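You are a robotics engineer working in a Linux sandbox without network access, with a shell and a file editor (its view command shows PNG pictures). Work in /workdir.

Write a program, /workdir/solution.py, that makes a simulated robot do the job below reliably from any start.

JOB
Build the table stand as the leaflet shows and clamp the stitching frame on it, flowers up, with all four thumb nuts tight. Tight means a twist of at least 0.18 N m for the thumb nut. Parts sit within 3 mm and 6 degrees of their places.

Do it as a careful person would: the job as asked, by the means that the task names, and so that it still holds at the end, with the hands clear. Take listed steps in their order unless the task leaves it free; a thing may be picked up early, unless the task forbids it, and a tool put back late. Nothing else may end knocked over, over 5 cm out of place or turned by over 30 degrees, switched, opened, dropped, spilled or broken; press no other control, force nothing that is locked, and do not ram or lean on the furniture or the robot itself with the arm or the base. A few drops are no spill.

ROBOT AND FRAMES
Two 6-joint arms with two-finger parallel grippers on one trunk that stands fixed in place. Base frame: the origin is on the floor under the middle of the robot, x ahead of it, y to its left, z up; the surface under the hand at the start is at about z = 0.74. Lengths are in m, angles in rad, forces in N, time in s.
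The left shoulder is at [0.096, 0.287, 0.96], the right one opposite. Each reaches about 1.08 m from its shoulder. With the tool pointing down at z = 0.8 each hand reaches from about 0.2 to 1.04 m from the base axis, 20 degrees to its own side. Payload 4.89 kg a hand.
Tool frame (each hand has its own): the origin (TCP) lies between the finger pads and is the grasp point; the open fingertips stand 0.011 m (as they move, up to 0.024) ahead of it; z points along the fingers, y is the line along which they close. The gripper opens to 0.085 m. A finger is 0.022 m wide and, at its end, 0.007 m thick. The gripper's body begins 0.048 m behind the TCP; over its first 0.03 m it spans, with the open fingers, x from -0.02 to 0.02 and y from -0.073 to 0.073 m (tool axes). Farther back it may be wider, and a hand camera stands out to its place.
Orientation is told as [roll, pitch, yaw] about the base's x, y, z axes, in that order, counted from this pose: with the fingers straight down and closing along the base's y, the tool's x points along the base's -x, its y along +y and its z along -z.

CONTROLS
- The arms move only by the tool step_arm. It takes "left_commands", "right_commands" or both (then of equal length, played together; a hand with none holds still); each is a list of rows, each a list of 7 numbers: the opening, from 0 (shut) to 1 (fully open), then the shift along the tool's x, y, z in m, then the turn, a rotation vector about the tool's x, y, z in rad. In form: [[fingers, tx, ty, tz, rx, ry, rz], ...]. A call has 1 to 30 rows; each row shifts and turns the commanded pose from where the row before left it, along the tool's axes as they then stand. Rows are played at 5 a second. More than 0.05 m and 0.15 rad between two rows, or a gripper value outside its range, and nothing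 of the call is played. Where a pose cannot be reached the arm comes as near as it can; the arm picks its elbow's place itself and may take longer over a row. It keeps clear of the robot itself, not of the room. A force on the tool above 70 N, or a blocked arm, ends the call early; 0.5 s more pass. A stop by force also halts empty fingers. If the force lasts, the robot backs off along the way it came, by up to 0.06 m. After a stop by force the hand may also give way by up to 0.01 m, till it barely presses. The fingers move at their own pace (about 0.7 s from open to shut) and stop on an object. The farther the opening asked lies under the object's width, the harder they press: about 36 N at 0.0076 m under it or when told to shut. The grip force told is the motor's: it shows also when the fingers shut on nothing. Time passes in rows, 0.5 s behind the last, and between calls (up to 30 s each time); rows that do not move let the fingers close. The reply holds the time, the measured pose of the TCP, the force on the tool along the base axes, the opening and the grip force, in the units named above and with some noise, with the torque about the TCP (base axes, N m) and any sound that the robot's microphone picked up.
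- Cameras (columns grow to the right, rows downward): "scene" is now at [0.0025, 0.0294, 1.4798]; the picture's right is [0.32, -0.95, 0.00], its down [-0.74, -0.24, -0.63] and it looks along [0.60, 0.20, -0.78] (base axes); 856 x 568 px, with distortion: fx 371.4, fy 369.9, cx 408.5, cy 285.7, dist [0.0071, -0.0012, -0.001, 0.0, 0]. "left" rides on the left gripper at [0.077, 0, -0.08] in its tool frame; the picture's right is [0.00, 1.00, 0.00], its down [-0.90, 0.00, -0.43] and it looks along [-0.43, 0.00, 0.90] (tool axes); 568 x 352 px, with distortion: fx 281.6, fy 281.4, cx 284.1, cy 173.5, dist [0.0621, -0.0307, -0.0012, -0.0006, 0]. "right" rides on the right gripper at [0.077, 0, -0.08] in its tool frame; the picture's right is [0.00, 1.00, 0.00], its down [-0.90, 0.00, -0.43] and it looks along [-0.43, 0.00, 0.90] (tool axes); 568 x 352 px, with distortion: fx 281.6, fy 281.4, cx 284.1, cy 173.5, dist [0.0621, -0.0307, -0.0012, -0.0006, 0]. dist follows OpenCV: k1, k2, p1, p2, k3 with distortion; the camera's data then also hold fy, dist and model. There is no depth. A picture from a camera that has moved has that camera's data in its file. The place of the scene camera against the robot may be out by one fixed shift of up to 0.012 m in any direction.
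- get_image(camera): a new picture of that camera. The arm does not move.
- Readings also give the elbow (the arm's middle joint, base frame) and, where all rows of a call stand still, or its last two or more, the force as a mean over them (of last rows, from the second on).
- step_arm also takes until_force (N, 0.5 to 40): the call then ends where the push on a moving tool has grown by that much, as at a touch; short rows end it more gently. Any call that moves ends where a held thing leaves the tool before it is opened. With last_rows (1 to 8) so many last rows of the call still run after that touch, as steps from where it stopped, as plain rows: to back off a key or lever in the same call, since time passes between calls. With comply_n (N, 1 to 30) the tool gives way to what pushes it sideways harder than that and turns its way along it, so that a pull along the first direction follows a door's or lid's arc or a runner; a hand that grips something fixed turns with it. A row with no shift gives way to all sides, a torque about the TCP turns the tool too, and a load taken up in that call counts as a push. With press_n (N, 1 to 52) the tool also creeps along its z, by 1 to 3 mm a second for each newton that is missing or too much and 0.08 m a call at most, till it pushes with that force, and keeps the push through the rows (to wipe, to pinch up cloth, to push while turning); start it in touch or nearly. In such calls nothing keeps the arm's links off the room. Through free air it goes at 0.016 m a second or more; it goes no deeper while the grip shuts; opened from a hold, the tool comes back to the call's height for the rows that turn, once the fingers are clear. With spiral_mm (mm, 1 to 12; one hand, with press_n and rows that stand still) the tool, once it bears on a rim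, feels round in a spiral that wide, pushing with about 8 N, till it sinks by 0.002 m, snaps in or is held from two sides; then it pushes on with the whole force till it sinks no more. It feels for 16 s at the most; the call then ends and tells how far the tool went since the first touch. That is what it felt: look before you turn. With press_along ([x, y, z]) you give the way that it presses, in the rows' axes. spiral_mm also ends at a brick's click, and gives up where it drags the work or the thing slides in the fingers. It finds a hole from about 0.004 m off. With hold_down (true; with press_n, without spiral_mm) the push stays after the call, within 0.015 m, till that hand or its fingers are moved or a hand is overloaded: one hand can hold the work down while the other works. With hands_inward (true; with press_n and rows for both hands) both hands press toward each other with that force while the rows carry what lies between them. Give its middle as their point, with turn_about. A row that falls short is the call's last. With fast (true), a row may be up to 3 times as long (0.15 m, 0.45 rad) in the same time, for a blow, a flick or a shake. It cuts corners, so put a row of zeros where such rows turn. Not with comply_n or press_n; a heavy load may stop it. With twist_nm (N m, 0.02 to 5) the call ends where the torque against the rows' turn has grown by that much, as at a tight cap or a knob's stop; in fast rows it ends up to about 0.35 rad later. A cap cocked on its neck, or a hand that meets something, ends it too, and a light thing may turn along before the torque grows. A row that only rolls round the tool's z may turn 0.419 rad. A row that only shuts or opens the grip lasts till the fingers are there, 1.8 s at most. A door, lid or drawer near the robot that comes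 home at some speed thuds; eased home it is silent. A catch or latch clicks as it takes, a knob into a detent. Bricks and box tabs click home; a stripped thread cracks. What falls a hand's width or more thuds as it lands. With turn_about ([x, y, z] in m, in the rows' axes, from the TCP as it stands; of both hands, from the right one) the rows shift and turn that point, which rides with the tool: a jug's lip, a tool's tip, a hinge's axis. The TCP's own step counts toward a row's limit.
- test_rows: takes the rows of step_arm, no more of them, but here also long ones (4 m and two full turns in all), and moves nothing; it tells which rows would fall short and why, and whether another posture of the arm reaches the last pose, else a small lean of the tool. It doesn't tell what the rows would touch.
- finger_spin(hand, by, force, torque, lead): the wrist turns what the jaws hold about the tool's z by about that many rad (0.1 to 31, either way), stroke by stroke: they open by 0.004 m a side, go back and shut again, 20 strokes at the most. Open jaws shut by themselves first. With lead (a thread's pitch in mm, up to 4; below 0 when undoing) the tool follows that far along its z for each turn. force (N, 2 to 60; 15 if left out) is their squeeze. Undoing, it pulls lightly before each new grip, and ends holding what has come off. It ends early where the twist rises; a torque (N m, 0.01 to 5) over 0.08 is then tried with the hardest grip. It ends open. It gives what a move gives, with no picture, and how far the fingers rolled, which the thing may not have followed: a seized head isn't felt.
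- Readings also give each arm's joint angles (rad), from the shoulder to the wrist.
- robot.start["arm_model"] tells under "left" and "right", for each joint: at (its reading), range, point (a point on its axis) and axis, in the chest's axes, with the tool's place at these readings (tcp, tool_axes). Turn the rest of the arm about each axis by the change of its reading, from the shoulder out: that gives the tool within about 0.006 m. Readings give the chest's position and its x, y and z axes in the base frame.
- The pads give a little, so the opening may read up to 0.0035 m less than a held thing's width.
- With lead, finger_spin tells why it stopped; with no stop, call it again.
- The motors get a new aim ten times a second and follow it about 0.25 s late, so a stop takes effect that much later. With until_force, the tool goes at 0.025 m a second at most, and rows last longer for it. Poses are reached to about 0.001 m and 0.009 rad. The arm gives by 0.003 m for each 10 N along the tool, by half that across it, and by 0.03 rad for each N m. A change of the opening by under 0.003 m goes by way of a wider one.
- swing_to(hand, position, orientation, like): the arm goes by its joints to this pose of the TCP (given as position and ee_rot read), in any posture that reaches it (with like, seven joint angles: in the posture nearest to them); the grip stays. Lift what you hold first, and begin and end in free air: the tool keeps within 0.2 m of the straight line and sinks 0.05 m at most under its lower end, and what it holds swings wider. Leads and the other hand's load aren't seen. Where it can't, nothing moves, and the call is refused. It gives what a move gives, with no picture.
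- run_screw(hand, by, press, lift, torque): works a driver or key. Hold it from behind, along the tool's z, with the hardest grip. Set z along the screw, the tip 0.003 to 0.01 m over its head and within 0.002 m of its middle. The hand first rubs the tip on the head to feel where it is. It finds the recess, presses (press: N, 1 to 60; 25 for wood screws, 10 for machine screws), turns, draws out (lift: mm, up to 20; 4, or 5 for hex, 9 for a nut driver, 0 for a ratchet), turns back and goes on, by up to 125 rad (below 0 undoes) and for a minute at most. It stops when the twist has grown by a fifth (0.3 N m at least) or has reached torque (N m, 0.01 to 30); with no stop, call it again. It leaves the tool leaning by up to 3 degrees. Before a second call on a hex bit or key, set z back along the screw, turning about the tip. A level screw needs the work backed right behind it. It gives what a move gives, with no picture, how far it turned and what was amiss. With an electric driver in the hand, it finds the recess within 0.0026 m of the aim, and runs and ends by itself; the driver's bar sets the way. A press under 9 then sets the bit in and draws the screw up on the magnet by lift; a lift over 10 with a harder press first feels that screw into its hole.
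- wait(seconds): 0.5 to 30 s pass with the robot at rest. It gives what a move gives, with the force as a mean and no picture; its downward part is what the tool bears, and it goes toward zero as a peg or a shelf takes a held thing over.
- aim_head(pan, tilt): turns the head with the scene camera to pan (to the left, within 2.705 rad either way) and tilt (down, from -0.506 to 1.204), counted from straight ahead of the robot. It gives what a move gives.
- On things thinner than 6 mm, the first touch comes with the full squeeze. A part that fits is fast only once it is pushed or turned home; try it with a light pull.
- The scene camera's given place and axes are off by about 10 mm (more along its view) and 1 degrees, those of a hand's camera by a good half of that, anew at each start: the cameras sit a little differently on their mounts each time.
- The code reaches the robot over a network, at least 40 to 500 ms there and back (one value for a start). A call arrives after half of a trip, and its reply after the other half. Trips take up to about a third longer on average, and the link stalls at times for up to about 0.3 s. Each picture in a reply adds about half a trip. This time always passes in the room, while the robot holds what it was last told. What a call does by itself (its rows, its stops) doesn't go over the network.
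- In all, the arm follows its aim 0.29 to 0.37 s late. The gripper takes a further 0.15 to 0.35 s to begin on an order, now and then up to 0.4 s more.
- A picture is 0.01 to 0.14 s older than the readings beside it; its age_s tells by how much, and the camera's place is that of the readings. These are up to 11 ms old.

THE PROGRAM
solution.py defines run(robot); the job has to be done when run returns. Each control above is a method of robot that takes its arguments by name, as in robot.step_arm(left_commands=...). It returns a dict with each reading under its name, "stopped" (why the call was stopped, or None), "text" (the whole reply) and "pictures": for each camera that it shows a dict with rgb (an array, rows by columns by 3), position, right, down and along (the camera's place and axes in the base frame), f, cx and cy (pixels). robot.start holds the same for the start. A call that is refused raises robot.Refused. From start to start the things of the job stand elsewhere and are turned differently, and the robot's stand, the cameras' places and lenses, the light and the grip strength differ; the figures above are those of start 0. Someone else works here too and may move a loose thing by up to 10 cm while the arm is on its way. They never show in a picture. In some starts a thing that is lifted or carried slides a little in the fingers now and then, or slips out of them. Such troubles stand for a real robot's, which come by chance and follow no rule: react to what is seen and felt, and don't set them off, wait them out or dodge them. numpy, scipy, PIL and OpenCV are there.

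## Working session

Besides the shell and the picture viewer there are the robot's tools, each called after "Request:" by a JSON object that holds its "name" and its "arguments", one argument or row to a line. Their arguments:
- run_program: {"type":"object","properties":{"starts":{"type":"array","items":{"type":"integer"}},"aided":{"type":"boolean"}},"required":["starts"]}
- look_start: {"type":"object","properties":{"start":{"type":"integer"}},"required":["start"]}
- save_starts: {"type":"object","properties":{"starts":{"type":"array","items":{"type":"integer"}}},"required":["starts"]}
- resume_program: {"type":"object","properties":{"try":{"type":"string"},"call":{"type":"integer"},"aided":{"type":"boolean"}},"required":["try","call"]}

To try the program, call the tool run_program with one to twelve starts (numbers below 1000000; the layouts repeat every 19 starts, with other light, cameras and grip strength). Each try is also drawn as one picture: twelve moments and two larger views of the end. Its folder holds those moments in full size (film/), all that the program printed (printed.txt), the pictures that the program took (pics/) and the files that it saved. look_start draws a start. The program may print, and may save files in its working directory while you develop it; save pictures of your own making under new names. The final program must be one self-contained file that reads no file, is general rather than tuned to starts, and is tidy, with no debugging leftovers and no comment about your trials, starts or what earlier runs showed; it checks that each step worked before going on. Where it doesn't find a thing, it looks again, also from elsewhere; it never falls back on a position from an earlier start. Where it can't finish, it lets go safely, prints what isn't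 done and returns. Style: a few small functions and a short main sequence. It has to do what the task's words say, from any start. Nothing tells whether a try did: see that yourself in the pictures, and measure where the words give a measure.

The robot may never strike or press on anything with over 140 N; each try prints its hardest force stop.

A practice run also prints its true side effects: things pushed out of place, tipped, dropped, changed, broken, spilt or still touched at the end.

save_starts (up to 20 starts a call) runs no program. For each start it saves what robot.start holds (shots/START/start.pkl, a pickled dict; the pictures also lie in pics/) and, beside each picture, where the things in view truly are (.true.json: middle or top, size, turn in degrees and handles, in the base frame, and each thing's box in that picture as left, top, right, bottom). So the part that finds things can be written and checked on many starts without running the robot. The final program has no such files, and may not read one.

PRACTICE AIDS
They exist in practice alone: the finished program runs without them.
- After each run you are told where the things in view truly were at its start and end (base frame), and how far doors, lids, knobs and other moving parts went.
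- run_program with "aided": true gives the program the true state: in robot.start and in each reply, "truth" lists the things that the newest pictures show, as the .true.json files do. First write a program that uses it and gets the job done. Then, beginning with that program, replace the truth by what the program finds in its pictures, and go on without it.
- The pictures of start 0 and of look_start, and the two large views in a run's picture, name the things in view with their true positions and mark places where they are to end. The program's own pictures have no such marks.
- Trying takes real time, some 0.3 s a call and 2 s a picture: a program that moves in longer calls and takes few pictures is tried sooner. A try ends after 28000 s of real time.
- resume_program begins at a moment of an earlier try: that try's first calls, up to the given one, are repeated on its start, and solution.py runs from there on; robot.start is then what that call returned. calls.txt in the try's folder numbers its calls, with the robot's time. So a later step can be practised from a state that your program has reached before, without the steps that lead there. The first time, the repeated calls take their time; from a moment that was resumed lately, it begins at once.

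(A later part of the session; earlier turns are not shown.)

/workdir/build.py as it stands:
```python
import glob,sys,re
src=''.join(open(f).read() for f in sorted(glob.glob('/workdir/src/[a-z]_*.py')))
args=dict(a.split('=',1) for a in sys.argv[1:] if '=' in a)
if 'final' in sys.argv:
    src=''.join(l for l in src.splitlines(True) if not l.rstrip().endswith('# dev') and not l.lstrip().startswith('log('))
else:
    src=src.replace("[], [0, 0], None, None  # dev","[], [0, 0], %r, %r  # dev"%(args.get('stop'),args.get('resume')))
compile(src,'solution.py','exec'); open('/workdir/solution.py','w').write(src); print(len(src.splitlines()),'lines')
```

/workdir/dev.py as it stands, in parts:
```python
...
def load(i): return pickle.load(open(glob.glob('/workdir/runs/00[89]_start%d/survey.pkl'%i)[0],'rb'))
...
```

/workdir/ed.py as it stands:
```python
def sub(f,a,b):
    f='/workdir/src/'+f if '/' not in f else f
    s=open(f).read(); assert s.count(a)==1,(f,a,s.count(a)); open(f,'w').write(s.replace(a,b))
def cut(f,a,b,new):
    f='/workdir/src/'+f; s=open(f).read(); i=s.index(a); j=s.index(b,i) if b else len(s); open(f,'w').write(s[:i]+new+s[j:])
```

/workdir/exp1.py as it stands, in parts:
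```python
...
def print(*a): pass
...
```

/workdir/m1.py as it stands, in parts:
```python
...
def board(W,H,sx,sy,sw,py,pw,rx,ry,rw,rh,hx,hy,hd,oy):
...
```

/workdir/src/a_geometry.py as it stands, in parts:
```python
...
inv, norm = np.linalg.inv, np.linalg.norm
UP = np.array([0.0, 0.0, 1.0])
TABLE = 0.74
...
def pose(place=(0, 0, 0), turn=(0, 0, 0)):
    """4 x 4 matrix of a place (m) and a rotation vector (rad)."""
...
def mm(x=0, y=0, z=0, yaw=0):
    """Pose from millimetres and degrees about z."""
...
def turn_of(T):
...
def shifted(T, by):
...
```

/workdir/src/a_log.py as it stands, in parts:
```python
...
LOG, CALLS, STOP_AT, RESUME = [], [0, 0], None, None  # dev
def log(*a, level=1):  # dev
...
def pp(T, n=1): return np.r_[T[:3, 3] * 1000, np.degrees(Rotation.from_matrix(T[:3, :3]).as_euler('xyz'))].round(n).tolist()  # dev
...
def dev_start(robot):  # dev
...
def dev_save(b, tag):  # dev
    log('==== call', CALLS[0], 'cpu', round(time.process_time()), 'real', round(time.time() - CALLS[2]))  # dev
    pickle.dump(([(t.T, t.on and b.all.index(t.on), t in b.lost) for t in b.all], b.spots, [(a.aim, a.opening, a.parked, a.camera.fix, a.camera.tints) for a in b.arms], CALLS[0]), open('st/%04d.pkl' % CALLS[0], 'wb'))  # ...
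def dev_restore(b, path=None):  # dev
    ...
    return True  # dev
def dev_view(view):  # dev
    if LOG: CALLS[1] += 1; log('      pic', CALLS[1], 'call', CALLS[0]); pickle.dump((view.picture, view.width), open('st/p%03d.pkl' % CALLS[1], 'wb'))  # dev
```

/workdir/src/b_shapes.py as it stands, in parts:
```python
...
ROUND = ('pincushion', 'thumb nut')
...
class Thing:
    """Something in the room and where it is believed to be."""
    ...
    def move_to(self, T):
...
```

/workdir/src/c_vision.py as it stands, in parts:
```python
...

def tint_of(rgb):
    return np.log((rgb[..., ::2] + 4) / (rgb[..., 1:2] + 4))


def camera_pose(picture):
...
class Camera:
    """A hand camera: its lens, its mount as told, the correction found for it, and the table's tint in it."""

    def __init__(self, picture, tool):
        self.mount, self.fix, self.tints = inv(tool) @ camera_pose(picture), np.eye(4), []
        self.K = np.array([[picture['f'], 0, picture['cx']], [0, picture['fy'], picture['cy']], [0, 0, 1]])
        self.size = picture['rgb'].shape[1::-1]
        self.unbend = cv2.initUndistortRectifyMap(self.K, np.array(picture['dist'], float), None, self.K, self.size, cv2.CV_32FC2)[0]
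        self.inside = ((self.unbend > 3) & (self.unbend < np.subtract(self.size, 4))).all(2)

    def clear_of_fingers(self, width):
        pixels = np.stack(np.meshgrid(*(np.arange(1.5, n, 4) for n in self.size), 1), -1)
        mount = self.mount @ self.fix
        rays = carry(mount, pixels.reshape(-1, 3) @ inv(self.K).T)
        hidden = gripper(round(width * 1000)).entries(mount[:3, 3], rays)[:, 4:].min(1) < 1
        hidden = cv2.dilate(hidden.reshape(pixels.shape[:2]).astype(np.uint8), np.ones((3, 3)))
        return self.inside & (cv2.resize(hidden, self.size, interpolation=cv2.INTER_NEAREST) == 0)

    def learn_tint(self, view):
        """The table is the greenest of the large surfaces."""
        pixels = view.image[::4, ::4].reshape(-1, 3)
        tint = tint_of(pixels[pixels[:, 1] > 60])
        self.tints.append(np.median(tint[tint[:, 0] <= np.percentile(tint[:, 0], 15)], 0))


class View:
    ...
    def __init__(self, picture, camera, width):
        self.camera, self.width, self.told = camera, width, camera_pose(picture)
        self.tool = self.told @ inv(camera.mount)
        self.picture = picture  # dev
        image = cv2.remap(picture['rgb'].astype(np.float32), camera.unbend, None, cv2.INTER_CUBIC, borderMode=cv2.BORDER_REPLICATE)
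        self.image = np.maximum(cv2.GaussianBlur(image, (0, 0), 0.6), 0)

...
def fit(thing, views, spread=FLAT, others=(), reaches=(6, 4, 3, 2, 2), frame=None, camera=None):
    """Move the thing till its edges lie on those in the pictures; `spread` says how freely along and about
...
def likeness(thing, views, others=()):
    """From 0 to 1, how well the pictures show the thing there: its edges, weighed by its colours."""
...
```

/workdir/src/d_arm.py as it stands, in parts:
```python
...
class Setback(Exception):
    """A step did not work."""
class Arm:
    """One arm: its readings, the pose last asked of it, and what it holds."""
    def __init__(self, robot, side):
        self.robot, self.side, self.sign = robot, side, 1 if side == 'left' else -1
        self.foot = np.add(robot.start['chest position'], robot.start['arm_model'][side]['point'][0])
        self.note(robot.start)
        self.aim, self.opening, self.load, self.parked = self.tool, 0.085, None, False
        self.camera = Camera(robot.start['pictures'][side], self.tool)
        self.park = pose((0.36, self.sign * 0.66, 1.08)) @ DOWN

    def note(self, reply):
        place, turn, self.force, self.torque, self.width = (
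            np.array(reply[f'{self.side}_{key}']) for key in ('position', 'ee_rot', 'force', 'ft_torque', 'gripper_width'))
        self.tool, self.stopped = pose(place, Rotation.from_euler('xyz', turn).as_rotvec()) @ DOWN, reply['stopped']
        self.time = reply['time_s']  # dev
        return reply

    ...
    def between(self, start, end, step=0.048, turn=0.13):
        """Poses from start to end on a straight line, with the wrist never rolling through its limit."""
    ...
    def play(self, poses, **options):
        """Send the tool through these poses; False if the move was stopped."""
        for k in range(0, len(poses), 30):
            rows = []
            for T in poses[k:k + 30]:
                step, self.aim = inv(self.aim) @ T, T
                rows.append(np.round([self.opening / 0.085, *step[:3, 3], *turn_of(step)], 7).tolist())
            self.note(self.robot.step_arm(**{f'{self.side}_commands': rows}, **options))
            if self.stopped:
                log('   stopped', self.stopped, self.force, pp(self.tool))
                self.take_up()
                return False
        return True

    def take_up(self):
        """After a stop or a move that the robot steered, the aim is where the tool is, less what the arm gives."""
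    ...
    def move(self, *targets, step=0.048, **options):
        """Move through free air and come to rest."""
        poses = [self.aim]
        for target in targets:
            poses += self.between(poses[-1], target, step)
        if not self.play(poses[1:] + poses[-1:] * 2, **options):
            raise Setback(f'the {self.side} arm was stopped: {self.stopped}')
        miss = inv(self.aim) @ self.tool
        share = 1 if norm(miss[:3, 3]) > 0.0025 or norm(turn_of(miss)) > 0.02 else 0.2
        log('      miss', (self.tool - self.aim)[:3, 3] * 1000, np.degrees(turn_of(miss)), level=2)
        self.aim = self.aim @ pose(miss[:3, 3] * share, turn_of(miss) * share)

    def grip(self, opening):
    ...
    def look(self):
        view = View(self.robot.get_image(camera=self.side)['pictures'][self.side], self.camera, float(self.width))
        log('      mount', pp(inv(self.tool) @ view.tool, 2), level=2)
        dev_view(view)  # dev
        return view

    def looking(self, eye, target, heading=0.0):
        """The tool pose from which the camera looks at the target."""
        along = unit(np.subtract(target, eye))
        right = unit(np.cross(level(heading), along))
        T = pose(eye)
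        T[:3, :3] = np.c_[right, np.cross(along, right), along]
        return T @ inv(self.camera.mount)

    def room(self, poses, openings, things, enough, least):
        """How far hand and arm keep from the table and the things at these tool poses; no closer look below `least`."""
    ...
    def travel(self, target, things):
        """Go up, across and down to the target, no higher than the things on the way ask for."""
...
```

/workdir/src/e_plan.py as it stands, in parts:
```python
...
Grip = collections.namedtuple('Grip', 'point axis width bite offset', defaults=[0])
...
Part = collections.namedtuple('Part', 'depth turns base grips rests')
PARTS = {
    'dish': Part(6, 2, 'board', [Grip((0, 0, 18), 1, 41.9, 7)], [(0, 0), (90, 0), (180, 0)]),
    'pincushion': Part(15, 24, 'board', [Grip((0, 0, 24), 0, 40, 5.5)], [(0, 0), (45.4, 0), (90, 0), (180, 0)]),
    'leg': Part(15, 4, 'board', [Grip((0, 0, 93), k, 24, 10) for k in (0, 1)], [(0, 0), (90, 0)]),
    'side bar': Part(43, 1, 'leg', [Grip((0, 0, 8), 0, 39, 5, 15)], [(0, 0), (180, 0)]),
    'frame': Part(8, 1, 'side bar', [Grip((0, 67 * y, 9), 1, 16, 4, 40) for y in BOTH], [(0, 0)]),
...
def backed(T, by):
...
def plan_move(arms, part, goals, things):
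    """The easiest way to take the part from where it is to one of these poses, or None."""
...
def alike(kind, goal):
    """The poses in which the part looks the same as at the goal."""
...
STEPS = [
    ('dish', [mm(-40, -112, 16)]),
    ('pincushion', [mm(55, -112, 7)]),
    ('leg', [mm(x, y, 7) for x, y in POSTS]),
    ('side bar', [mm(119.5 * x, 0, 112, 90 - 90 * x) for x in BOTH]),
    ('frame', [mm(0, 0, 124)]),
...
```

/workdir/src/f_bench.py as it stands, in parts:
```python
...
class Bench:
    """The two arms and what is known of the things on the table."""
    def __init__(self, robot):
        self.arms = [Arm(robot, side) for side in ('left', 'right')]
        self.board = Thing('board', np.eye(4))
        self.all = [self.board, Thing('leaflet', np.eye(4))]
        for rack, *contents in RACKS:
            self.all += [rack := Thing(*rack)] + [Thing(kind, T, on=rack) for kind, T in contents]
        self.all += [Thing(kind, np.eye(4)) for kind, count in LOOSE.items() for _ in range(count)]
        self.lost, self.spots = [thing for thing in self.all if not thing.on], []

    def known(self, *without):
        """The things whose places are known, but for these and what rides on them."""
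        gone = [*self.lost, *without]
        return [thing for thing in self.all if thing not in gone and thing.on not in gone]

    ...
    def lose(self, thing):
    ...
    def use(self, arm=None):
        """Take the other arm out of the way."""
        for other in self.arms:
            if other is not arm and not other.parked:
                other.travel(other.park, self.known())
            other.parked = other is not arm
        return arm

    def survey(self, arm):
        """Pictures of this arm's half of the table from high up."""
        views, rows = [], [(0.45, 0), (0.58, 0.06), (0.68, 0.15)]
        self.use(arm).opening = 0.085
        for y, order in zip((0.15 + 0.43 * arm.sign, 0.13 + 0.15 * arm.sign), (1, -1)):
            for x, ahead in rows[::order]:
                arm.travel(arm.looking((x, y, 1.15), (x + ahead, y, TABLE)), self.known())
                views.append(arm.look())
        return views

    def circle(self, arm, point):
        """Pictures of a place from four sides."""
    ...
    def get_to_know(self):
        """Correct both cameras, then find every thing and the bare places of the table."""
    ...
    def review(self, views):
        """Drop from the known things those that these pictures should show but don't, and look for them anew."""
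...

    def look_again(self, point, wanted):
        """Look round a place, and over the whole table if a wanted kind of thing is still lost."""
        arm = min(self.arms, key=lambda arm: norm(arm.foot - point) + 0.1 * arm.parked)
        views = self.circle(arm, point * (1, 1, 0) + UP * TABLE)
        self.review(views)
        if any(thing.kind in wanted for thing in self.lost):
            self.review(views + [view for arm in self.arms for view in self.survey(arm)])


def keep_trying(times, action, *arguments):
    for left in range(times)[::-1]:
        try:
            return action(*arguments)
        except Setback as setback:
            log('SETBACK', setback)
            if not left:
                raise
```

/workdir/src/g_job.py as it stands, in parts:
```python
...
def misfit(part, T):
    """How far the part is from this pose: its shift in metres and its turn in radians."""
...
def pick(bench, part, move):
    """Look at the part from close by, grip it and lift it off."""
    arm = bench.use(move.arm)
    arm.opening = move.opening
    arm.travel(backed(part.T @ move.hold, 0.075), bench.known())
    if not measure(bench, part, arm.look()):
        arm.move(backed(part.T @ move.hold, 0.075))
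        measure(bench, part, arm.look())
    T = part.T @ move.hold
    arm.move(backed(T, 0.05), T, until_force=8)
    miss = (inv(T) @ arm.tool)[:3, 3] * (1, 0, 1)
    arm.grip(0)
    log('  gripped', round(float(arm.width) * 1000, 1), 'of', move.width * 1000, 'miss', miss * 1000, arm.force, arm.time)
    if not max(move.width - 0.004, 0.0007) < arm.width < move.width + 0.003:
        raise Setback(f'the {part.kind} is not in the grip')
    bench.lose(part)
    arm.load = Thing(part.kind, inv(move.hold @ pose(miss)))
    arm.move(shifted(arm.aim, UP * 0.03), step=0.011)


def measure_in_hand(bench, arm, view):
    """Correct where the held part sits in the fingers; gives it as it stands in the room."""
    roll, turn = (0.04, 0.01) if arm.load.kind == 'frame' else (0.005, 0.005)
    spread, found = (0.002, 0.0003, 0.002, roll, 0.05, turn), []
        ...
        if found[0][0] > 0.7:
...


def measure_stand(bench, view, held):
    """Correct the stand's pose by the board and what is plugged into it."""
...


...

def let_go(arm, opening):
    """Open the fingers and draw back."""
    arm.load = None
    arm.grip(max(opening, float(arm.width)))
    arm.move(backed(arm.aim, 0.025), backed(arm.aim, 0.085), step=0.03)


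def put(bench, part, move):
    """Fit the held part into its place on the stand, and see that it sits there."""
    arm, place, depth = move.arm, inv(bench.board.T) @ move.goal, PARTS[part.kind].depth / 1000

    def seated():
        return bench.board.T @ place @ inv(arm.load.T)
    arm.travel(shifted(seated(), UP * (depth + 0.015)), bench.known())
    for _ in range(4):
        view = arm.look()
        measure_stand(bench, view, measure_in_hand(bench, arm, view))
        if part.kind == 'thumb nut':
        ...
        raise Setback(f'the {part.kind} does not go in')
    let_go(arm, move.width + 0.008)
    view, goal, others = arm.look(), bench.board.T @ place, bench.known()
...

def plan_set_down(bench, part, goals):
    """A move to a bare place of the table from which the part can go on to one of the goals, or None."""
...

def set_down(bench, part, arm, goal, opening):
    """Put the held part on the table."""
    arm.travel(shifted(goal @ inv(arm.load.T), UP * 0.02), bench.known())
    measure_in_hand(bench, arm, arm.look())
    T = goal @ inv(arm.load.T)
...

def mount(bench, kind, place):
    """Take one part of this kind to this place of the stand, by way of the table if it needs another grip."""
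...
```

View /workdir/runs/010_start13/film.png

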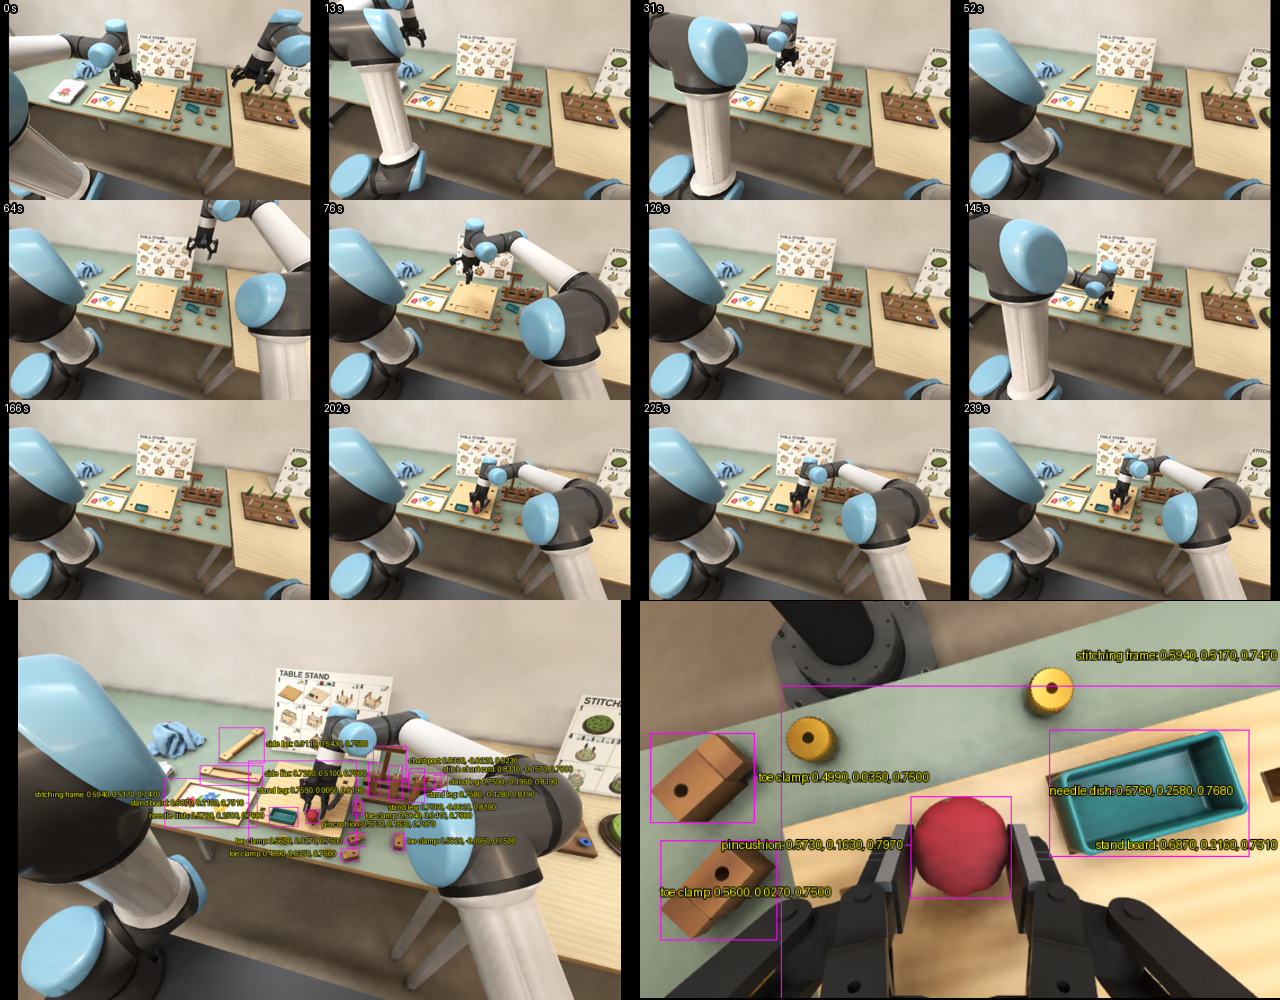

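```bash
cd /workdir && export OMP_NUM_THREADS=1 OPENBLAS_NUM_THREADS=1; python - <<'E'
from ed import *
sub('c_vision.py','''    """A hand camera: its lens, its mount as told, the correction found for it, and the table's tint in it."""

    def __init__(self, picture, tool):
        self.mount, self.fix, self.tints = inv(tool) @ camera_pose(picture), np.eye(4), []
''','''    """A hand camera: its lens, the correction found for its mount, and the table's tint in it."""

    def __init__(self, picture):
        self.fix, self.tints = np.eye(4), []
''')
sub('c_vision.py',"mount = self.mount @ self.fix","mount = MOUNT @ self.fix")
sub('c_vision.py',"inv(camera.mount)","inv(MOUNT)")
sub('c_vision.py',"\n\n\ndef tint_of","\nMOUNT = pose((0.077, 0, -0.08), (0, np.radians(-25.5), 0)) @ mm(yaw=90)\n\n\ndef tint_of")
sub('d_arm.py',"inv(self.camera.mount)","inv(MOUNT)")
sub('d_arm.py',"""        self.note(robot.start)
""","""        self.bias = robot.start[f'{side}_position'] - (camera_pose(robot.start['pictures'][side]) @ inv(MOUNT))[:3, 3]
        self.note(robot.start)
""")
sub('d_arm.py',"Camera(robot.start['pictures'][side], self.tool)","Camera(robot.start['pictures'][side])")
sub('d_arm.py',"self.tool, self.stopped = pose(place, ","self.tool, self.stopped = pose(place - self.bias, ")
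sub('d_arm.py',"self.aim, self.opening, self.load, self.parked = self.tool, 0.085, None, False","self.aim, self.opening, self.parked = self.tool, 0.085, False\n        self.load, self.gripped = None, 0")
sub('d_arm.py',"""            if self.stopped:
                log(""","""            dev_trace(self, poses[k:k + 30], options)  # dev
            if self.stopped:
                log(""")
sub('d_arm.py',"self.stopped, self.force, pp(self.tool))","self.stopped[:100], self.force, pp(self.tool), self.width)")
sub('d_arm.py',"or norm(turn_of(miss)) > 0.02 else 0.2","or norm(turn_of(miss)) > 0.02 else 0.3")
sub('d_arm.py',"        dev_view(view)","        dev_view(view, self.side)")
sub('a_log.py',"def dev_view(view):","TRACE = []  # dev\ndef dev_trace(a, poses, options): TRACE.append((a.side, a.time, np.array(poses), options, a.tool, a.force, a.stopped))  # dev\ndef dev_view(view, side):")
sub('a_log.py',"pickle.dump((view.picture, view.width)","pickle.dump(({**view.picture, 'side': side}, view.width)")
sub('a_log.py',"    pickle.dump(([(t.T","    pickle.dump(TRACE, open('st/trace.pkl', 'wb'))  # dev\n    pickle.dump(([(t.T")
sub('e_plan.py',"Part(15, 24, 'board', [Grip((0, 0, 24)","Part(13, 24, 'board', [Grip((0, 0, 24)")
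sub('e_plan.py',"mm(55, -112, 7)","mm(55, -112, 9)")
sub('f_bench.py',"        self.use(arm).opening = 0.085\n        for y","        self.use(arm).opening = 0 if arm.load else 0.085\n        for y")
sub('f_bench.py',"        self.use(arm).opening = 0.085\n        for turn","        self.use(arm).opening = 0 if arm.load else 0.085\n        for turn")
cut('g_job.py',"def measure_in_hand","def measure_stand",'''def measure_in_hand(arm, view, trusted):
    """Correct where the held part sits in the fingers; gives it as it stands in the room.
    While the grip is trusted, the part's height and lean in it change only on clear evidence."""
    def fitted(T, give):
        roll = 0.04 if arm.load.kind == 'frame' else 0.002
        held = fit(Thing(arm.load.kind, T), [view], (0.002, 0.0002, 0.002 * give, roll, 0.05 * give, 0.003), (), (8, 6, 4, 3, 2, 2), view.tool)
        return likeness(held, [view]), held

    score, held = fitted(view.tool @ arm.load.T, 0)
    moves = [(0, 0)] if score > 0.6 else itertools.product((0, 0.005, 0.01), (0, -0.2, 0.2))
    starts = (shifted(view.tool, -UP * slide) @ pose(turn=(0, pitch, 0)) @ arm.load.T for slide, pitch in moves)
    free_score, free = max((fitted(T, 1) for T in starts), key=lambda pair: pair[0])
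    log('  in hand', round(score, 2), pp(inv(view.tool) @ held.T @ inv(arm.load.T)), 'free', round(free_score, 2), pp(inv(view.tool) @ free.T @ inv(arm.load.T)))
    if not trusted or free_score > 1.2 * score:
        score, held = free_score, free
    if score < 0.35:
        raise Setback(f'the {held.kind} is not seen in the hand')
    arm.load.move_to(inv(view.tool) @ held.T)
    return held


''')
sub('g_job.py',"""    for _ in range(4):
        view = arm.look()
        measure_stand(bench, view, measure_in_hand(bench, arm, view))""","""    for round_ in range(3):
        view = arm.look()
        measure_stand(bench, view, measure_in_hand(arm, view, round_ != 1))""")
sub('g_job.py',"measure_in_hand(bench, arm, arm.look())","measure_in_hand(arm, arm.look(), True)")
sub('g_job.py',"def put(bench, part, move):","def put(bench, part, arm, place):")
sub('g_job.py',"arm, place, depth = move.arm, inv(bench.board.T) @ move.goal, PARTS[part.kind].depth / 1000","depth = PARTS[part.kind].depth / 1000")
sub('g_job.py',"let_go(arm, move.width + 0.008)","let_go(arm)")
sub('g_job.py',"def let_go(arm, opening):","def let_go(arm):")
sub('g_job.py',"arm.grip(max(opening, float(arm.width)))","arm.grip(max(arm.gripped + 0.008, arm.width))")
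sub('g_job.py',"def set_down(bench, part, arm, goal, opening):","def set_down(bench, part, arm, goal):")
sub('g_job.py',"    let_go(arm, opening)","    let_go(arm)")
sub('g_job.py',"    arm.load = Thing(part.kind, inv(move.hold @ pose(miss)))\n","    arm.load, arm.gripped = Thing(part.kind, inv(move.hold @ pose(miss))), float(arm.width)\n")
cut('g_job.py',"def mount(",None,'''def choose(bench, kind, place):
    """The part of this kind that is easiest to move, its move, and whether that ends at the place or on the table."""
    goals = alike(kind, bench.board.T @ place)
    parts = [thing for thing in bench.known() if thing.kind == kind and thing.on is not bench.board]
    moves = [(part, move) for part in parts if (move := plan_move(bench.arms, part, goals, bench.known()))]
    if moves:
        return *min(moves, key=lambda pair: pair[1].cost), True
    for part in parts:
        if move := plan_set_down(bench, part, goals):
            return part, move, False
    raise Setback(f'no {kind} can be taken')


def recover(bench, arm, part):
    """After a setback: free the hand from where it is, and look at the place again."""
    arm.note(arm.robot.wait(seconds=1))
    arm.take_up()
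    if arm.load and arm.width > 0.6 * arm.gripped:
        arm.move(shifted(arm.aim, UP * 0.04), step=0.01)
    else:
        arm.load = None
        arm.grip(min(max(arm.opening, arm.width + 0.008), 0.085))
        arm.move(backed(arm.aim, 0.06), step=0.02)
    bench.look_again(arm.tool[:3, 3], part, arm)


def mount(bench, kind, place):
    """Take one part of this kind to this place of the stand, by way of the table if it needs another grip."""
    arm = bench.arms[0]
    for _ in range(7):
        part = None if not arm.load else part
        try:
            if not arm.load:
                part, move, direct = choose(bench, kind, place)
                arm, goal = move.arm, inv(bench.board.T) @ move.goal
                log(kind, pp(place, 0), direct, round(move.cost, 2), arm.side, pp(part.T), pp(inv(move.hold)), round(move.opening, 3), '' if direct else pp(move.goal))
                pick(bench, part, move)
            if direct:
                return put(bench, part, arm, goal)
            set_down(bench, part, arm, move.goal)
        except Setback as setback:
            log('SETBACK', str(setback)[:150], arm.time)
            recover(bench, arm, kind)
    raise Setback(f'the {kind} could not be fitted')


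def run(robot):
    robot = dev_start(robot)  # dev
    bench = Bench(robot)
    if not dev_restore(bench):  # dev
        bench.get_to_know()
    for kind, places in STEPS:
        for place in sorted(places, key=lambda T: -norm((bench.board.T @ T)[:3, 3] - bench.arms[0].foot)):
            if any(t.on is bench.board and t.kind == kind and norm((bench.board.T @ place - t.T)[:3, 3]) < 0.02 for t in bench.all): continue  # dev
            dev_save(bench, kind)  # dev
            if kind == STOP_AT: return  # dev
            try:
                mount(bench, kind, place)
            except Setback as setback:
                dev_save(bench, kind)  # dev
                return print('not done:', setback)
    dev_save(bench, kind)  # dev
    bench.use()
''')
cut('f_bench.py',"    def look_again","def keep_trying",'''    def look_again(self, point, kind, arm):
        """Look round a place, and over the whole table if a part of this kind or the stand is still lost."""
        held = [thing for thing in self.lost if thing.kind == kind][-1:] if arm.load else []
        self.lost = [thing for thing in self.lost if thing not in held]
        self.all = [thing for thing in self.all if thing not in held]
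        views = self.circle(arm, point * (1, 1, 0) + UP * TABLE)
        self.review(views)
        if any(thing.kind in (kind, 'board') for thing in self.lost) or not any(t.kind == kind and t.on is not self.board for t in self.known() + held):
            self.review(views + [view for arm in self.arms for view in self.survey(arm)])
        self.all, self.lost = self.all + held, self.lost + held


''')
E
cat v/a.txt | tail -7; cat v/b.txt
```

```text
7 lost [] spots 55 t34
8 lost [] spots 81 t44
9 lost [] spots 71 t29
10 lost [] spots 30 t27
11 lost [] spots 44 t35
12 lost [] spots 134 t28
13 lost [] spots 82 t27
10 lf 47|19 ; leg 72|21 ; pos 16|10 ; fram 73| ; bar 87 39|34[(263, 62)] ; dish 65|32 ; pinc 65|26 ; hold 78|48 ; clam 73 71 67 66|43 ; nut 75 71 66 66|24 t 47
11 lf 44|41 ; leg 80|27 ; pos 69|26 ; fram 78|22 ; bar 86 84|34 ; dish 74|28 ; pinc 75|26 ; hold 84|58 ; clam 75 68 68 67|38 ; nut 67 66 66 61|32 t 34
12 lf 45|13 ; leg 75|26 ; pos 71|21 ; fram 73| ; bar 83 83|48 ; dish 72|22 ; pinc 84|35 ; hold 83|42 ; clam 75 74 74 73|42 ; nut 81 70 70 63|33 t 36
13 lf 46|25 ; leg 75|27 ; pos 73|22 ; fram 78| ; bar 86 82|35 ; dish 73|24 ; pinc 80|34 ; hold 82|51 ; clam 76 75 75 72|43 ; nut 70 68 67 57|23 t 30
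14 lf 51| ; leg 75|29 ; pos 64|18 ; fram 77| ; bar 87 87|41 ; dish 78|29 ; pinc 73|30 ; hold 80|35 ; clam 74 72 72 70|39 ; nut 70 70 66 64|24 t 27
15 lf 50|27 ; leg 75|24 ; pos 59|17 ; fram 76| ; bar 78 76|42 ; dish 71|19 ; pinc 72|28 ; hold 74|36 ; clam 76 75 73 65|33 ; nut 78 74 70 67|22 t 28
16 lf 42|24 ; leg 75|23 ; pos 72|17 ; fram 76| ; bar 84 80|37 ; dish 67|31 ; pinc 59|32 ; hold 72|41 ; clam 74 74 72 68|40 ; nut 73 68 67 63|27 t 28
17 lf 40|30 ; leg 76|25 ; pos 58|20 ; fram 77| ; bar 87 84|35 ; dish 79|28 ; pinc 82|27 ; hold 84|43 ; clam 76 76 76 74|38 ; nut 73 70 63 54|29 t 28
18 lf 59|42 ; leg 72|26 ; pos 64|20 ; fram 77| ; bar 84 79|28 ; dish 72|28 ; pinc 67|34 ; hold 76|56 ; clam 80 76 74 74|33 ; nut 70 68 60 22|19 t 28
```

```bash
cd /workdir && export OMP_NUM_THREADS=1 OPENBLAS_NUM_THREADS=1; python - <<'E'
from ed import *
cut('f_bench.py',"    def look_again","def keep_trying",'''    def look_again(self, kind):
        """Look round the hand's place, and over the whole table if the stand or a part of this kind is still missing."""
        views = self.circle(self.arm, self.arm.tool[:3, 3] * (1, 1, 0) + UP * TABLE)
        self.review(views)
        if any(thing.kind in (kind, 'board') and thing is not self.held for thing in self.all if thing not in self.known()):
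            first = self.arm
            self.review(views + [view for arm in sorted(self.arms, key=lambda arm: arm is first) for view in self.survey(arm)])


''')
sub('f_bench.py',"        self.lost, self.spots = [thing for thing in self.all if not thing.on], []","        self.lost, self.spots = [thing for thing in self.all if not thing.on], []\n        self.arm, self.held = self.arms[0], None")
sub('f_bench.py',"        gone = [*self.lost, *without]\n        return [thing for thing in self.all if thing not in gone and thing.on not in gone]","        gone = [*self.lost, *without]\n        return [thing for thing in self.all if thing not in gone and thing.on not in gone and thing is not self.held]")
sub('f_bench.py',"            other.parked = other is not arm\n","            other.parked = other is not arm\n        self.arm = arm\n")
sub('g_job.py',"    bench.lose(part)\n    arm.load,","    bench.held, part.on = part, None\n    arm.load,")
cut('g_job.py',"def let_go","    def seated",'''def let_go(bench, T, on=None):
    """Leave the held part at this pose and draw back."""
    arm, part = bench.arm, bench.held
    part.move_to(T)
    arm.load, bench.held, part.on = None, None, on
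    arm.grip(max(arm.gripped + 0.008, arm.width))
    arm.move(backed(arm.aim, 0.025), backed(arm.aim, 0.085), step=0.03)


def put(bench, place):
    """Fit the held part into its place on the stand, and see that it sits there."""
    arm, part = bench.arm, bench.held
    depth = PARTS[part.kind].depth / 1000

''')
cut('g_job.py',"    let_go(arm)\n    view, goal","def plan_set_down",'''    goal = bench.board.T @ place
    let_go(bench, goal, bench.board)
    view, others = arm.look(), bench.known(part)
    seen = fit(Thing(part.kind, goal), [view], (0.002, 0.002, 0.0005, 0.01, 0.01, 0.1 * (part.kind not in ROUND)), others)
    score, (shift, turn) = likeness(seen, [view], others), misfit(seen, goal)
    log('  placed', round(score, 2), pp(inv(goal) @ seen.T), arm.time)


''')
cut('g_job.py',"def set_down","def choose",'''def set_down(bench, goal):
    """Put the held part on the table."""
    arm = bench.arm
    arm.travel(shifted(goal @ inv(arm.load.T), UP * 0.02), bench.known())
    measure_in_hand(arm, arm.look(), True)
    T = goal @ inv(arm.load.T)
    arm.play(arm.between(arm.aim, shifted(T, UP * 0.004), 0.005) + [shifted(T, UP * z / 1000) for z in range(3, -5, -1)], until_force=4)
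    let_go(bench, goal)


''')
cut('g_job.py',"def recover","def run",'''def recover(bench, kind):
    """After a setback: free the hand from where it is, and look at the place again."""
    arm = bench.arm
    arm.note(arm.robot.wait(seconds=1))
    arm.take_up()
    if arm.load and arm.width > 0.6 * arm.gripped:
        arm.move(shifted(arm.aim, UP * 0.04), step=0.01)
    else:
        if bench.held:
            bench.lose(bench.held)
        arm.load = bench.held = None
        arm.grip(min(max(arm.opening, arm.width + 0.008), 0.085))
        arm.move(backed(arm.aim, 0.06), step=0.02)
    bench.look_again(kind)


def mount(bench, kind, place):
    """Take one part of this kind to this place of the stand, by way of the table if it needs another grip."""
    for _ in range(7):
        try:
            if not bench.held:
                part, move, direct = choose(bench, kind, place)
                goal = inv(bench.board.T) @ move.goal
                log(kind, pp(place, 0), direct, round(move.cost, 2), move.arm.side, pp(part.T), pp(inv(move.hold)), round(move.opening, 3), '' if direct else pp(move.goal))
                pick(bench, part, move)
            if direct:
                return put(bench, goal)
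            set_down(bench, move.goal)
        except Setback as setback:
            log('SETBACK', str(setback)[:150], bench.arm.time)
            recover(bench, kind)
    raise Setback(f'the {kind} could not be fitted')


''')
E
pkill -f t7.py; pkill -f t5.py; sleep 1; pkill -f t5.py; python build.py stop="toe clamp"
```

```text
1240 lines
```

Request:
{"name": "run_program", "arguments": {
  "starts": [0,8,13,5]
}}

```text
start 0: the program ran to its end; ended at 598 s after 309 calls; force stops 0; side effects: fs cushion is still touched; picture: runs/011_start0/film.png
truly, at the start (base frame, m): stand board middle [0.631, 0.26, 0.751], turned -90.0 degrees; stand leg middle [0.7, 0.043, 0.819], turned -93.0 degrees; toe clamp middle [0.435, 0.227, 0.75], turned 1.0 degrees; stand leg middle [0.696, -0.024, 0.819], turned -93.0 degrees; toe clamp middle [0.457, 0.011, 0.75], turned 134.0 degrees; stand leg middle [0.692, -0.09, 0.819], turned -93.0 degrees; toe clamp middle [0.611, 0.064, 0.75], turned 176.0 degrees; stand leg middle [0.689, -0.157, 0.819], turned -93.0 degrees; toe clamp middle [0.443, -0.068, 0.75], turned -149.0 degrees; side bar middle [0.717, 0.621, 0.75], turned 44.0 degrees; side bar middle [0.839, 0.361, 0.75], turned 7.0 degrees; stitching frame middle [0.518, 0.57, 0.747], turned -87.0 degrees; needle dish middle [0.53, -0.08, 0.752], turned 158.0 degrees; pincushion middle [0.834, 0.148, 0.762], turned 87.0 degrees; chart post middle [0.781, 0.015, 0.823], turned -90.0 degrees; stitch chart card middle [0.779, -0.12, 0.78], turned -90.0 degrees
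truly, at the end (base frame, m): stand board middle [0.627, 0.268, 0.751], turned -93.0 degrees; stand leg middle [0.7, 0.043, 0.819], turned -93.0 degrees; toe clamp middle [0.435, 0.227, 0.75], turned 1.0 degrees; stand leg middle [0.696, -0.024, 0.819], turned -93.0 degrees; toe clamp middle [0.457, 0.011, 0.75], turned 134.0 degrees; stand leg middle [0.692, -0.09, 0.819], turned -93.0 degrees; toe clamp middle [0.611, 0.064, 0.75], turned 176.0 degrees; stand leg middle [0.689, -0.157, 0.819], turned -93.0 degrees; toe clamp middle [0.443, -0.068, 0.75], turned -149.0 degrees; side bar middle [0.717, 0.621, 0.75], turned 44.0 degrees; side bar middle [0.839, 0.361, 0.75], turned 7.0 degrees; stitching frame middle [0.518, 0.57, 0.747], turned -87.0 degrees; needle dish middle [0.518, 0.315, 0.768], turned -93.0 degrees; pincushion middle [0.507, 0.164, 0.952], turned 77.0 degrees; chart post middle [0.781, 0.015, 0.823], turned -90.0 degrees; stitch chart card middle [0.779, -0.12, 0.78], turned -90.0 degrees
not done: the pincushion could not be fitted

start 8: the program ran to its end; ended at 549 s after 266 calls; force stops 0; side effects: fs cushion is still touched; picture: runs/011_start8/film.png
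truly, at the start (base frame, m): stand board middle [0.546, 0.116, 0.751], turned -92.0 degrees; stand leg middle [0.647, -0.112, 0.819], turned -90.0 degrees; toe clamp middle [0.552, -0.138, 0.75], turned -127.0 degrees; stand leg middle [0.647, -0.179, 0.819], turned -90.0 degrees; toe clamp middle [0.843, -0.222, 0.75], turned 174.0 degrees; stand leg middle [0.646, -0.245, 0.819], turned -90.0 degrees; toe clamp middle [0.573, -0.327, 0.75], turned -160.0 degrees; stand leg middle [0.646, -0.312, 0.819], turned -90.0 degrees; toe clamp middle [0.416, -0.36, 0.75], turned 46.0 degrees; side bar middle [0.647, 0.431, 0.75], turned -4.0 degrees; side bar middle [0.833, 0.453, 0.75], turned -90.0 degrees; stitching frame middle [0.505, 0.44, 0.747], turned -89.0 degrees; needle dish middle [0.809, 0.022, 0.752], turned 104.0 degrees; pincushion middle [0.807, -0.143, 0.762], turned 76.0 degrees; chart post middle [0.731, -0.135, 0.823], turned -90.0 degrees; stitch chart card middle [0.729, -0.27, 0.78], turned -90.0 degrees
truly, at the end (base frame, m): stand board middle [0.545, 0.115, 0.751], turned -92.0 degrees; stand leg middle [0.647, -0.112, 0.819], turned -90.0 degrees; toe clamp middle [0.552, -0.138, 0.75], turned -127.0 degrees; stand leg middle [0.647, -0.179, 0.819], turned -90.0 degrees; toe clamp middle [0.843, -0.222, 0.75], turned 174.0 degrees; stand leg middle [0.646, -0.245, 0.819], turned -90.0 degrees; toe clamp middle [0.573, -0.327, 0.75], turned -160.0 degrees; stand leg middle [0.646, -0.312, 0.819], turned -90.0 degrees; toe clamp middle [0.416, -0.36, 0.75], turned 46.0 degrees; side bar middle [0.647, 0.431, 0.75], turned -4.0 degrees; side bar middle [0.833, 0.453, 0.75], turned -90.0 degrees; stitching frame middle [0.505, 0.44,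 0.747], turned -89.0 degrees; needle dish middle [0.435, 0.159, 0.768], turned -92.0 degrees; pincushion middle [0.486, 0.046, 0.946], turned 82.0 degrees; chart post middle [0.731, -0.135, 0.823], turned -90.0 degrees; stitch chart card middle [0.729, -0.27, 0.78], turned -90.0 degrees
not done: the pincushion could not be fitted

start 13: the program ran to its end; ended at 998 s after 364 calls; force stops 0; side effects: none; picture: runs/011_start13/film.png
truly, at the start (base frame, m): stand board middle [0.687, 0.217, 0.751], turned -91.0 degrees; stand leg middle [0.755, 0.005, 0.819], turned -89.0 degrees; toe clamp middle [0.56, 0.027, 0.75], turned 33.0 degrees; stand leg middle [0.756, -0.062, 0.819], turned -89.0 degrees; toe clamp middle [0.684, 0.041, 0.75], turned -90.0 degrees; stand leg middle [0.758, -0.128, 0.819], turned -89.0 degrees; toe clamp middle [0.582, -0.095, 0.75], turned 89.0 degrees; stand leg middle [0.759, -0.195, 0.819], turned -89.0 degrees; toe clamp middle [0.499, 0.035, 0.75], turned -151.0 degrees; side bar middle [0.729, 0.51, 0.75], turned 1.0 degrees; side bar middle [0.911, 0.543, 0.75], turned -108.0 degrees; stitching frame middle [0.594, 0.517, 0.747], turned -90.0 degrees; needle dish middle [0.669, -0.048, 0.752], turned -106.0 degrees; pincushion middle [0.976, -0.065, 0.762], turned -90.0 degrees; chart post middle [0.833, -0.022, 0.823], turned -90.0 degrees; stitch chart card middle [0.831, -0.157, 0.78], turned -90.0 degrees
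truly, at the end (base frame, m): stand board middle [0.687, 0.217, 0.751], turned -91.0 degrees; stand leg middle [0.782, 0.1, 0.821], turned 179.0 degrees; toe clamp middle [0.56, 0.027, 0.75], turned 33.0 degrees; stand leg middle [0.786, 0.33, 0.821], turned 179.0 degrees; toe clamp middle [0.684, 0.041, 0.75], turned -90.0 degrees; stand leg middle [0.589, 0.103, 0.821], turned -1.0 degrees; toe clamp middle [0.582, -0.095, 0.75], turned 89.0 degrees; stand leg middle [0.759, -0.195, 0.819], turned -89.0 degrees; toe clamp middle [0.499, 0.035, 0.75], turned -151.0 degrees; side bar middle [0.729, 0.51, 0.75], turned 1.0 degrees; side bar middle [0.911, 0.543, 0.75], turned -108.0 degrees; stitching frame middle [0.594, 0.517, 0.747], turned -90.0 degrees; needle dish middle [0.576, 0.259, 0.768], turned -91.0 degrees; pincushion middle [0.574, 0.163, 0.771], turned 44.0 degrees; chart post middle [0.833, -0.022, 0.823], turned -90.0 degrees; stitch chart card middle [0.831, -0.157, 0.78], turned -90.0 degrees
not done: the leg could not be fitted

start 5: the program ran to its end; ended at 294 s after 126 calls; force stops 0; side effects: none; picture: runs/011_start5/film.png
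truly, at the start (base frame, m): stand board middle [0.59, 0.226, 0.751], turned -90.0 degrees; stand leg middle [0.649, 0.017, 0.819], turned -89.0 degrees; toe clamp middle [0.476, 0.028, 0.75], turned -58.0 degrees; stand leg middle [0.65, -0.05, 0.819], turned -89.0 degrees; toe clamp middle [0.388, 0.088, 0.75], turned -22.0 degrees; stand leg middle [0.651, -0.116, 0.819], turned -89.0 degrees; toe clamp middle [0.518, -0.222, 0.75], turned -110.0 degrees; stand leg middle [0.652, -0.183, 0.819], turned -89.0 degrees; toe clamp middle [0.802, -0.033, 0.75], turned -146.0 degrees; side bar middle [0.62, 0.513, 0.75], turned -8.0 degrees; side bar middle [0.846, 0.533, 0.75], turned -73.0 degrees; stitching frame middle [0.484, 0.534, 0.747], turned -95.0 degrees; needle dish middle [0.574, -0.057, 0.752], turned -86.0 degrees; pincushion middle [0.419, -0.115, 0.762], turned 90.0 degrees; chart post middle [0.728, -0.043, 0.823], turned -88.0 degrees; stitch chart card middle [0.731, -0.178, 0.78], turned -88.0 degrees
truly, at the end (base frame, m): stand board middle [0.59, 0.226, 0.751], turned -90.0 degrees; stand leg middle [0.649, 0.017, 0.819], turned -89.0 degrees; toe clamp middle [0.476, 0.028, 0.75], turned -58.0 degrees; stand leg middle [0.65, -0.05, 0.819], turned -89.0 degrees; toe clamp middle [0.388, 0.088, 0.75], turned -22.0 degrees; stand leg middle [0.651, -0.116, 0.819], turned -89.0 degrees; toe clamp middle [0.518, -0.222, 0.75], turned -110.0 degrees; stand leg middle [0.652, -0.183, 0.819], turned -89.0 degrees; toe clamp middle [0.802, -0.033, 0.75], turned -146.0 degrees; side bar middle [0.62, 0.513, 0.75], turned -8.0 degrees; side bar middle [0.846, 0.533, 0.75], turned -73.0 degrees; stitching frame middle [0.484, 0.534, 0.747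], turned -95.0 degrees; needle dish middle [0.574, -0.057, 0.752], turned -86.0 degrees; pincushion middle [0.419, -0.115, 0.762], turned 90.0 degrees; chart post middle [0.728, -0.043, 0.823], turned -88.0 degrees; stitch chart card middle [0.731, -0.178, 0.78], turned -88.0 degrees
not done: the dish could not be fitted
```

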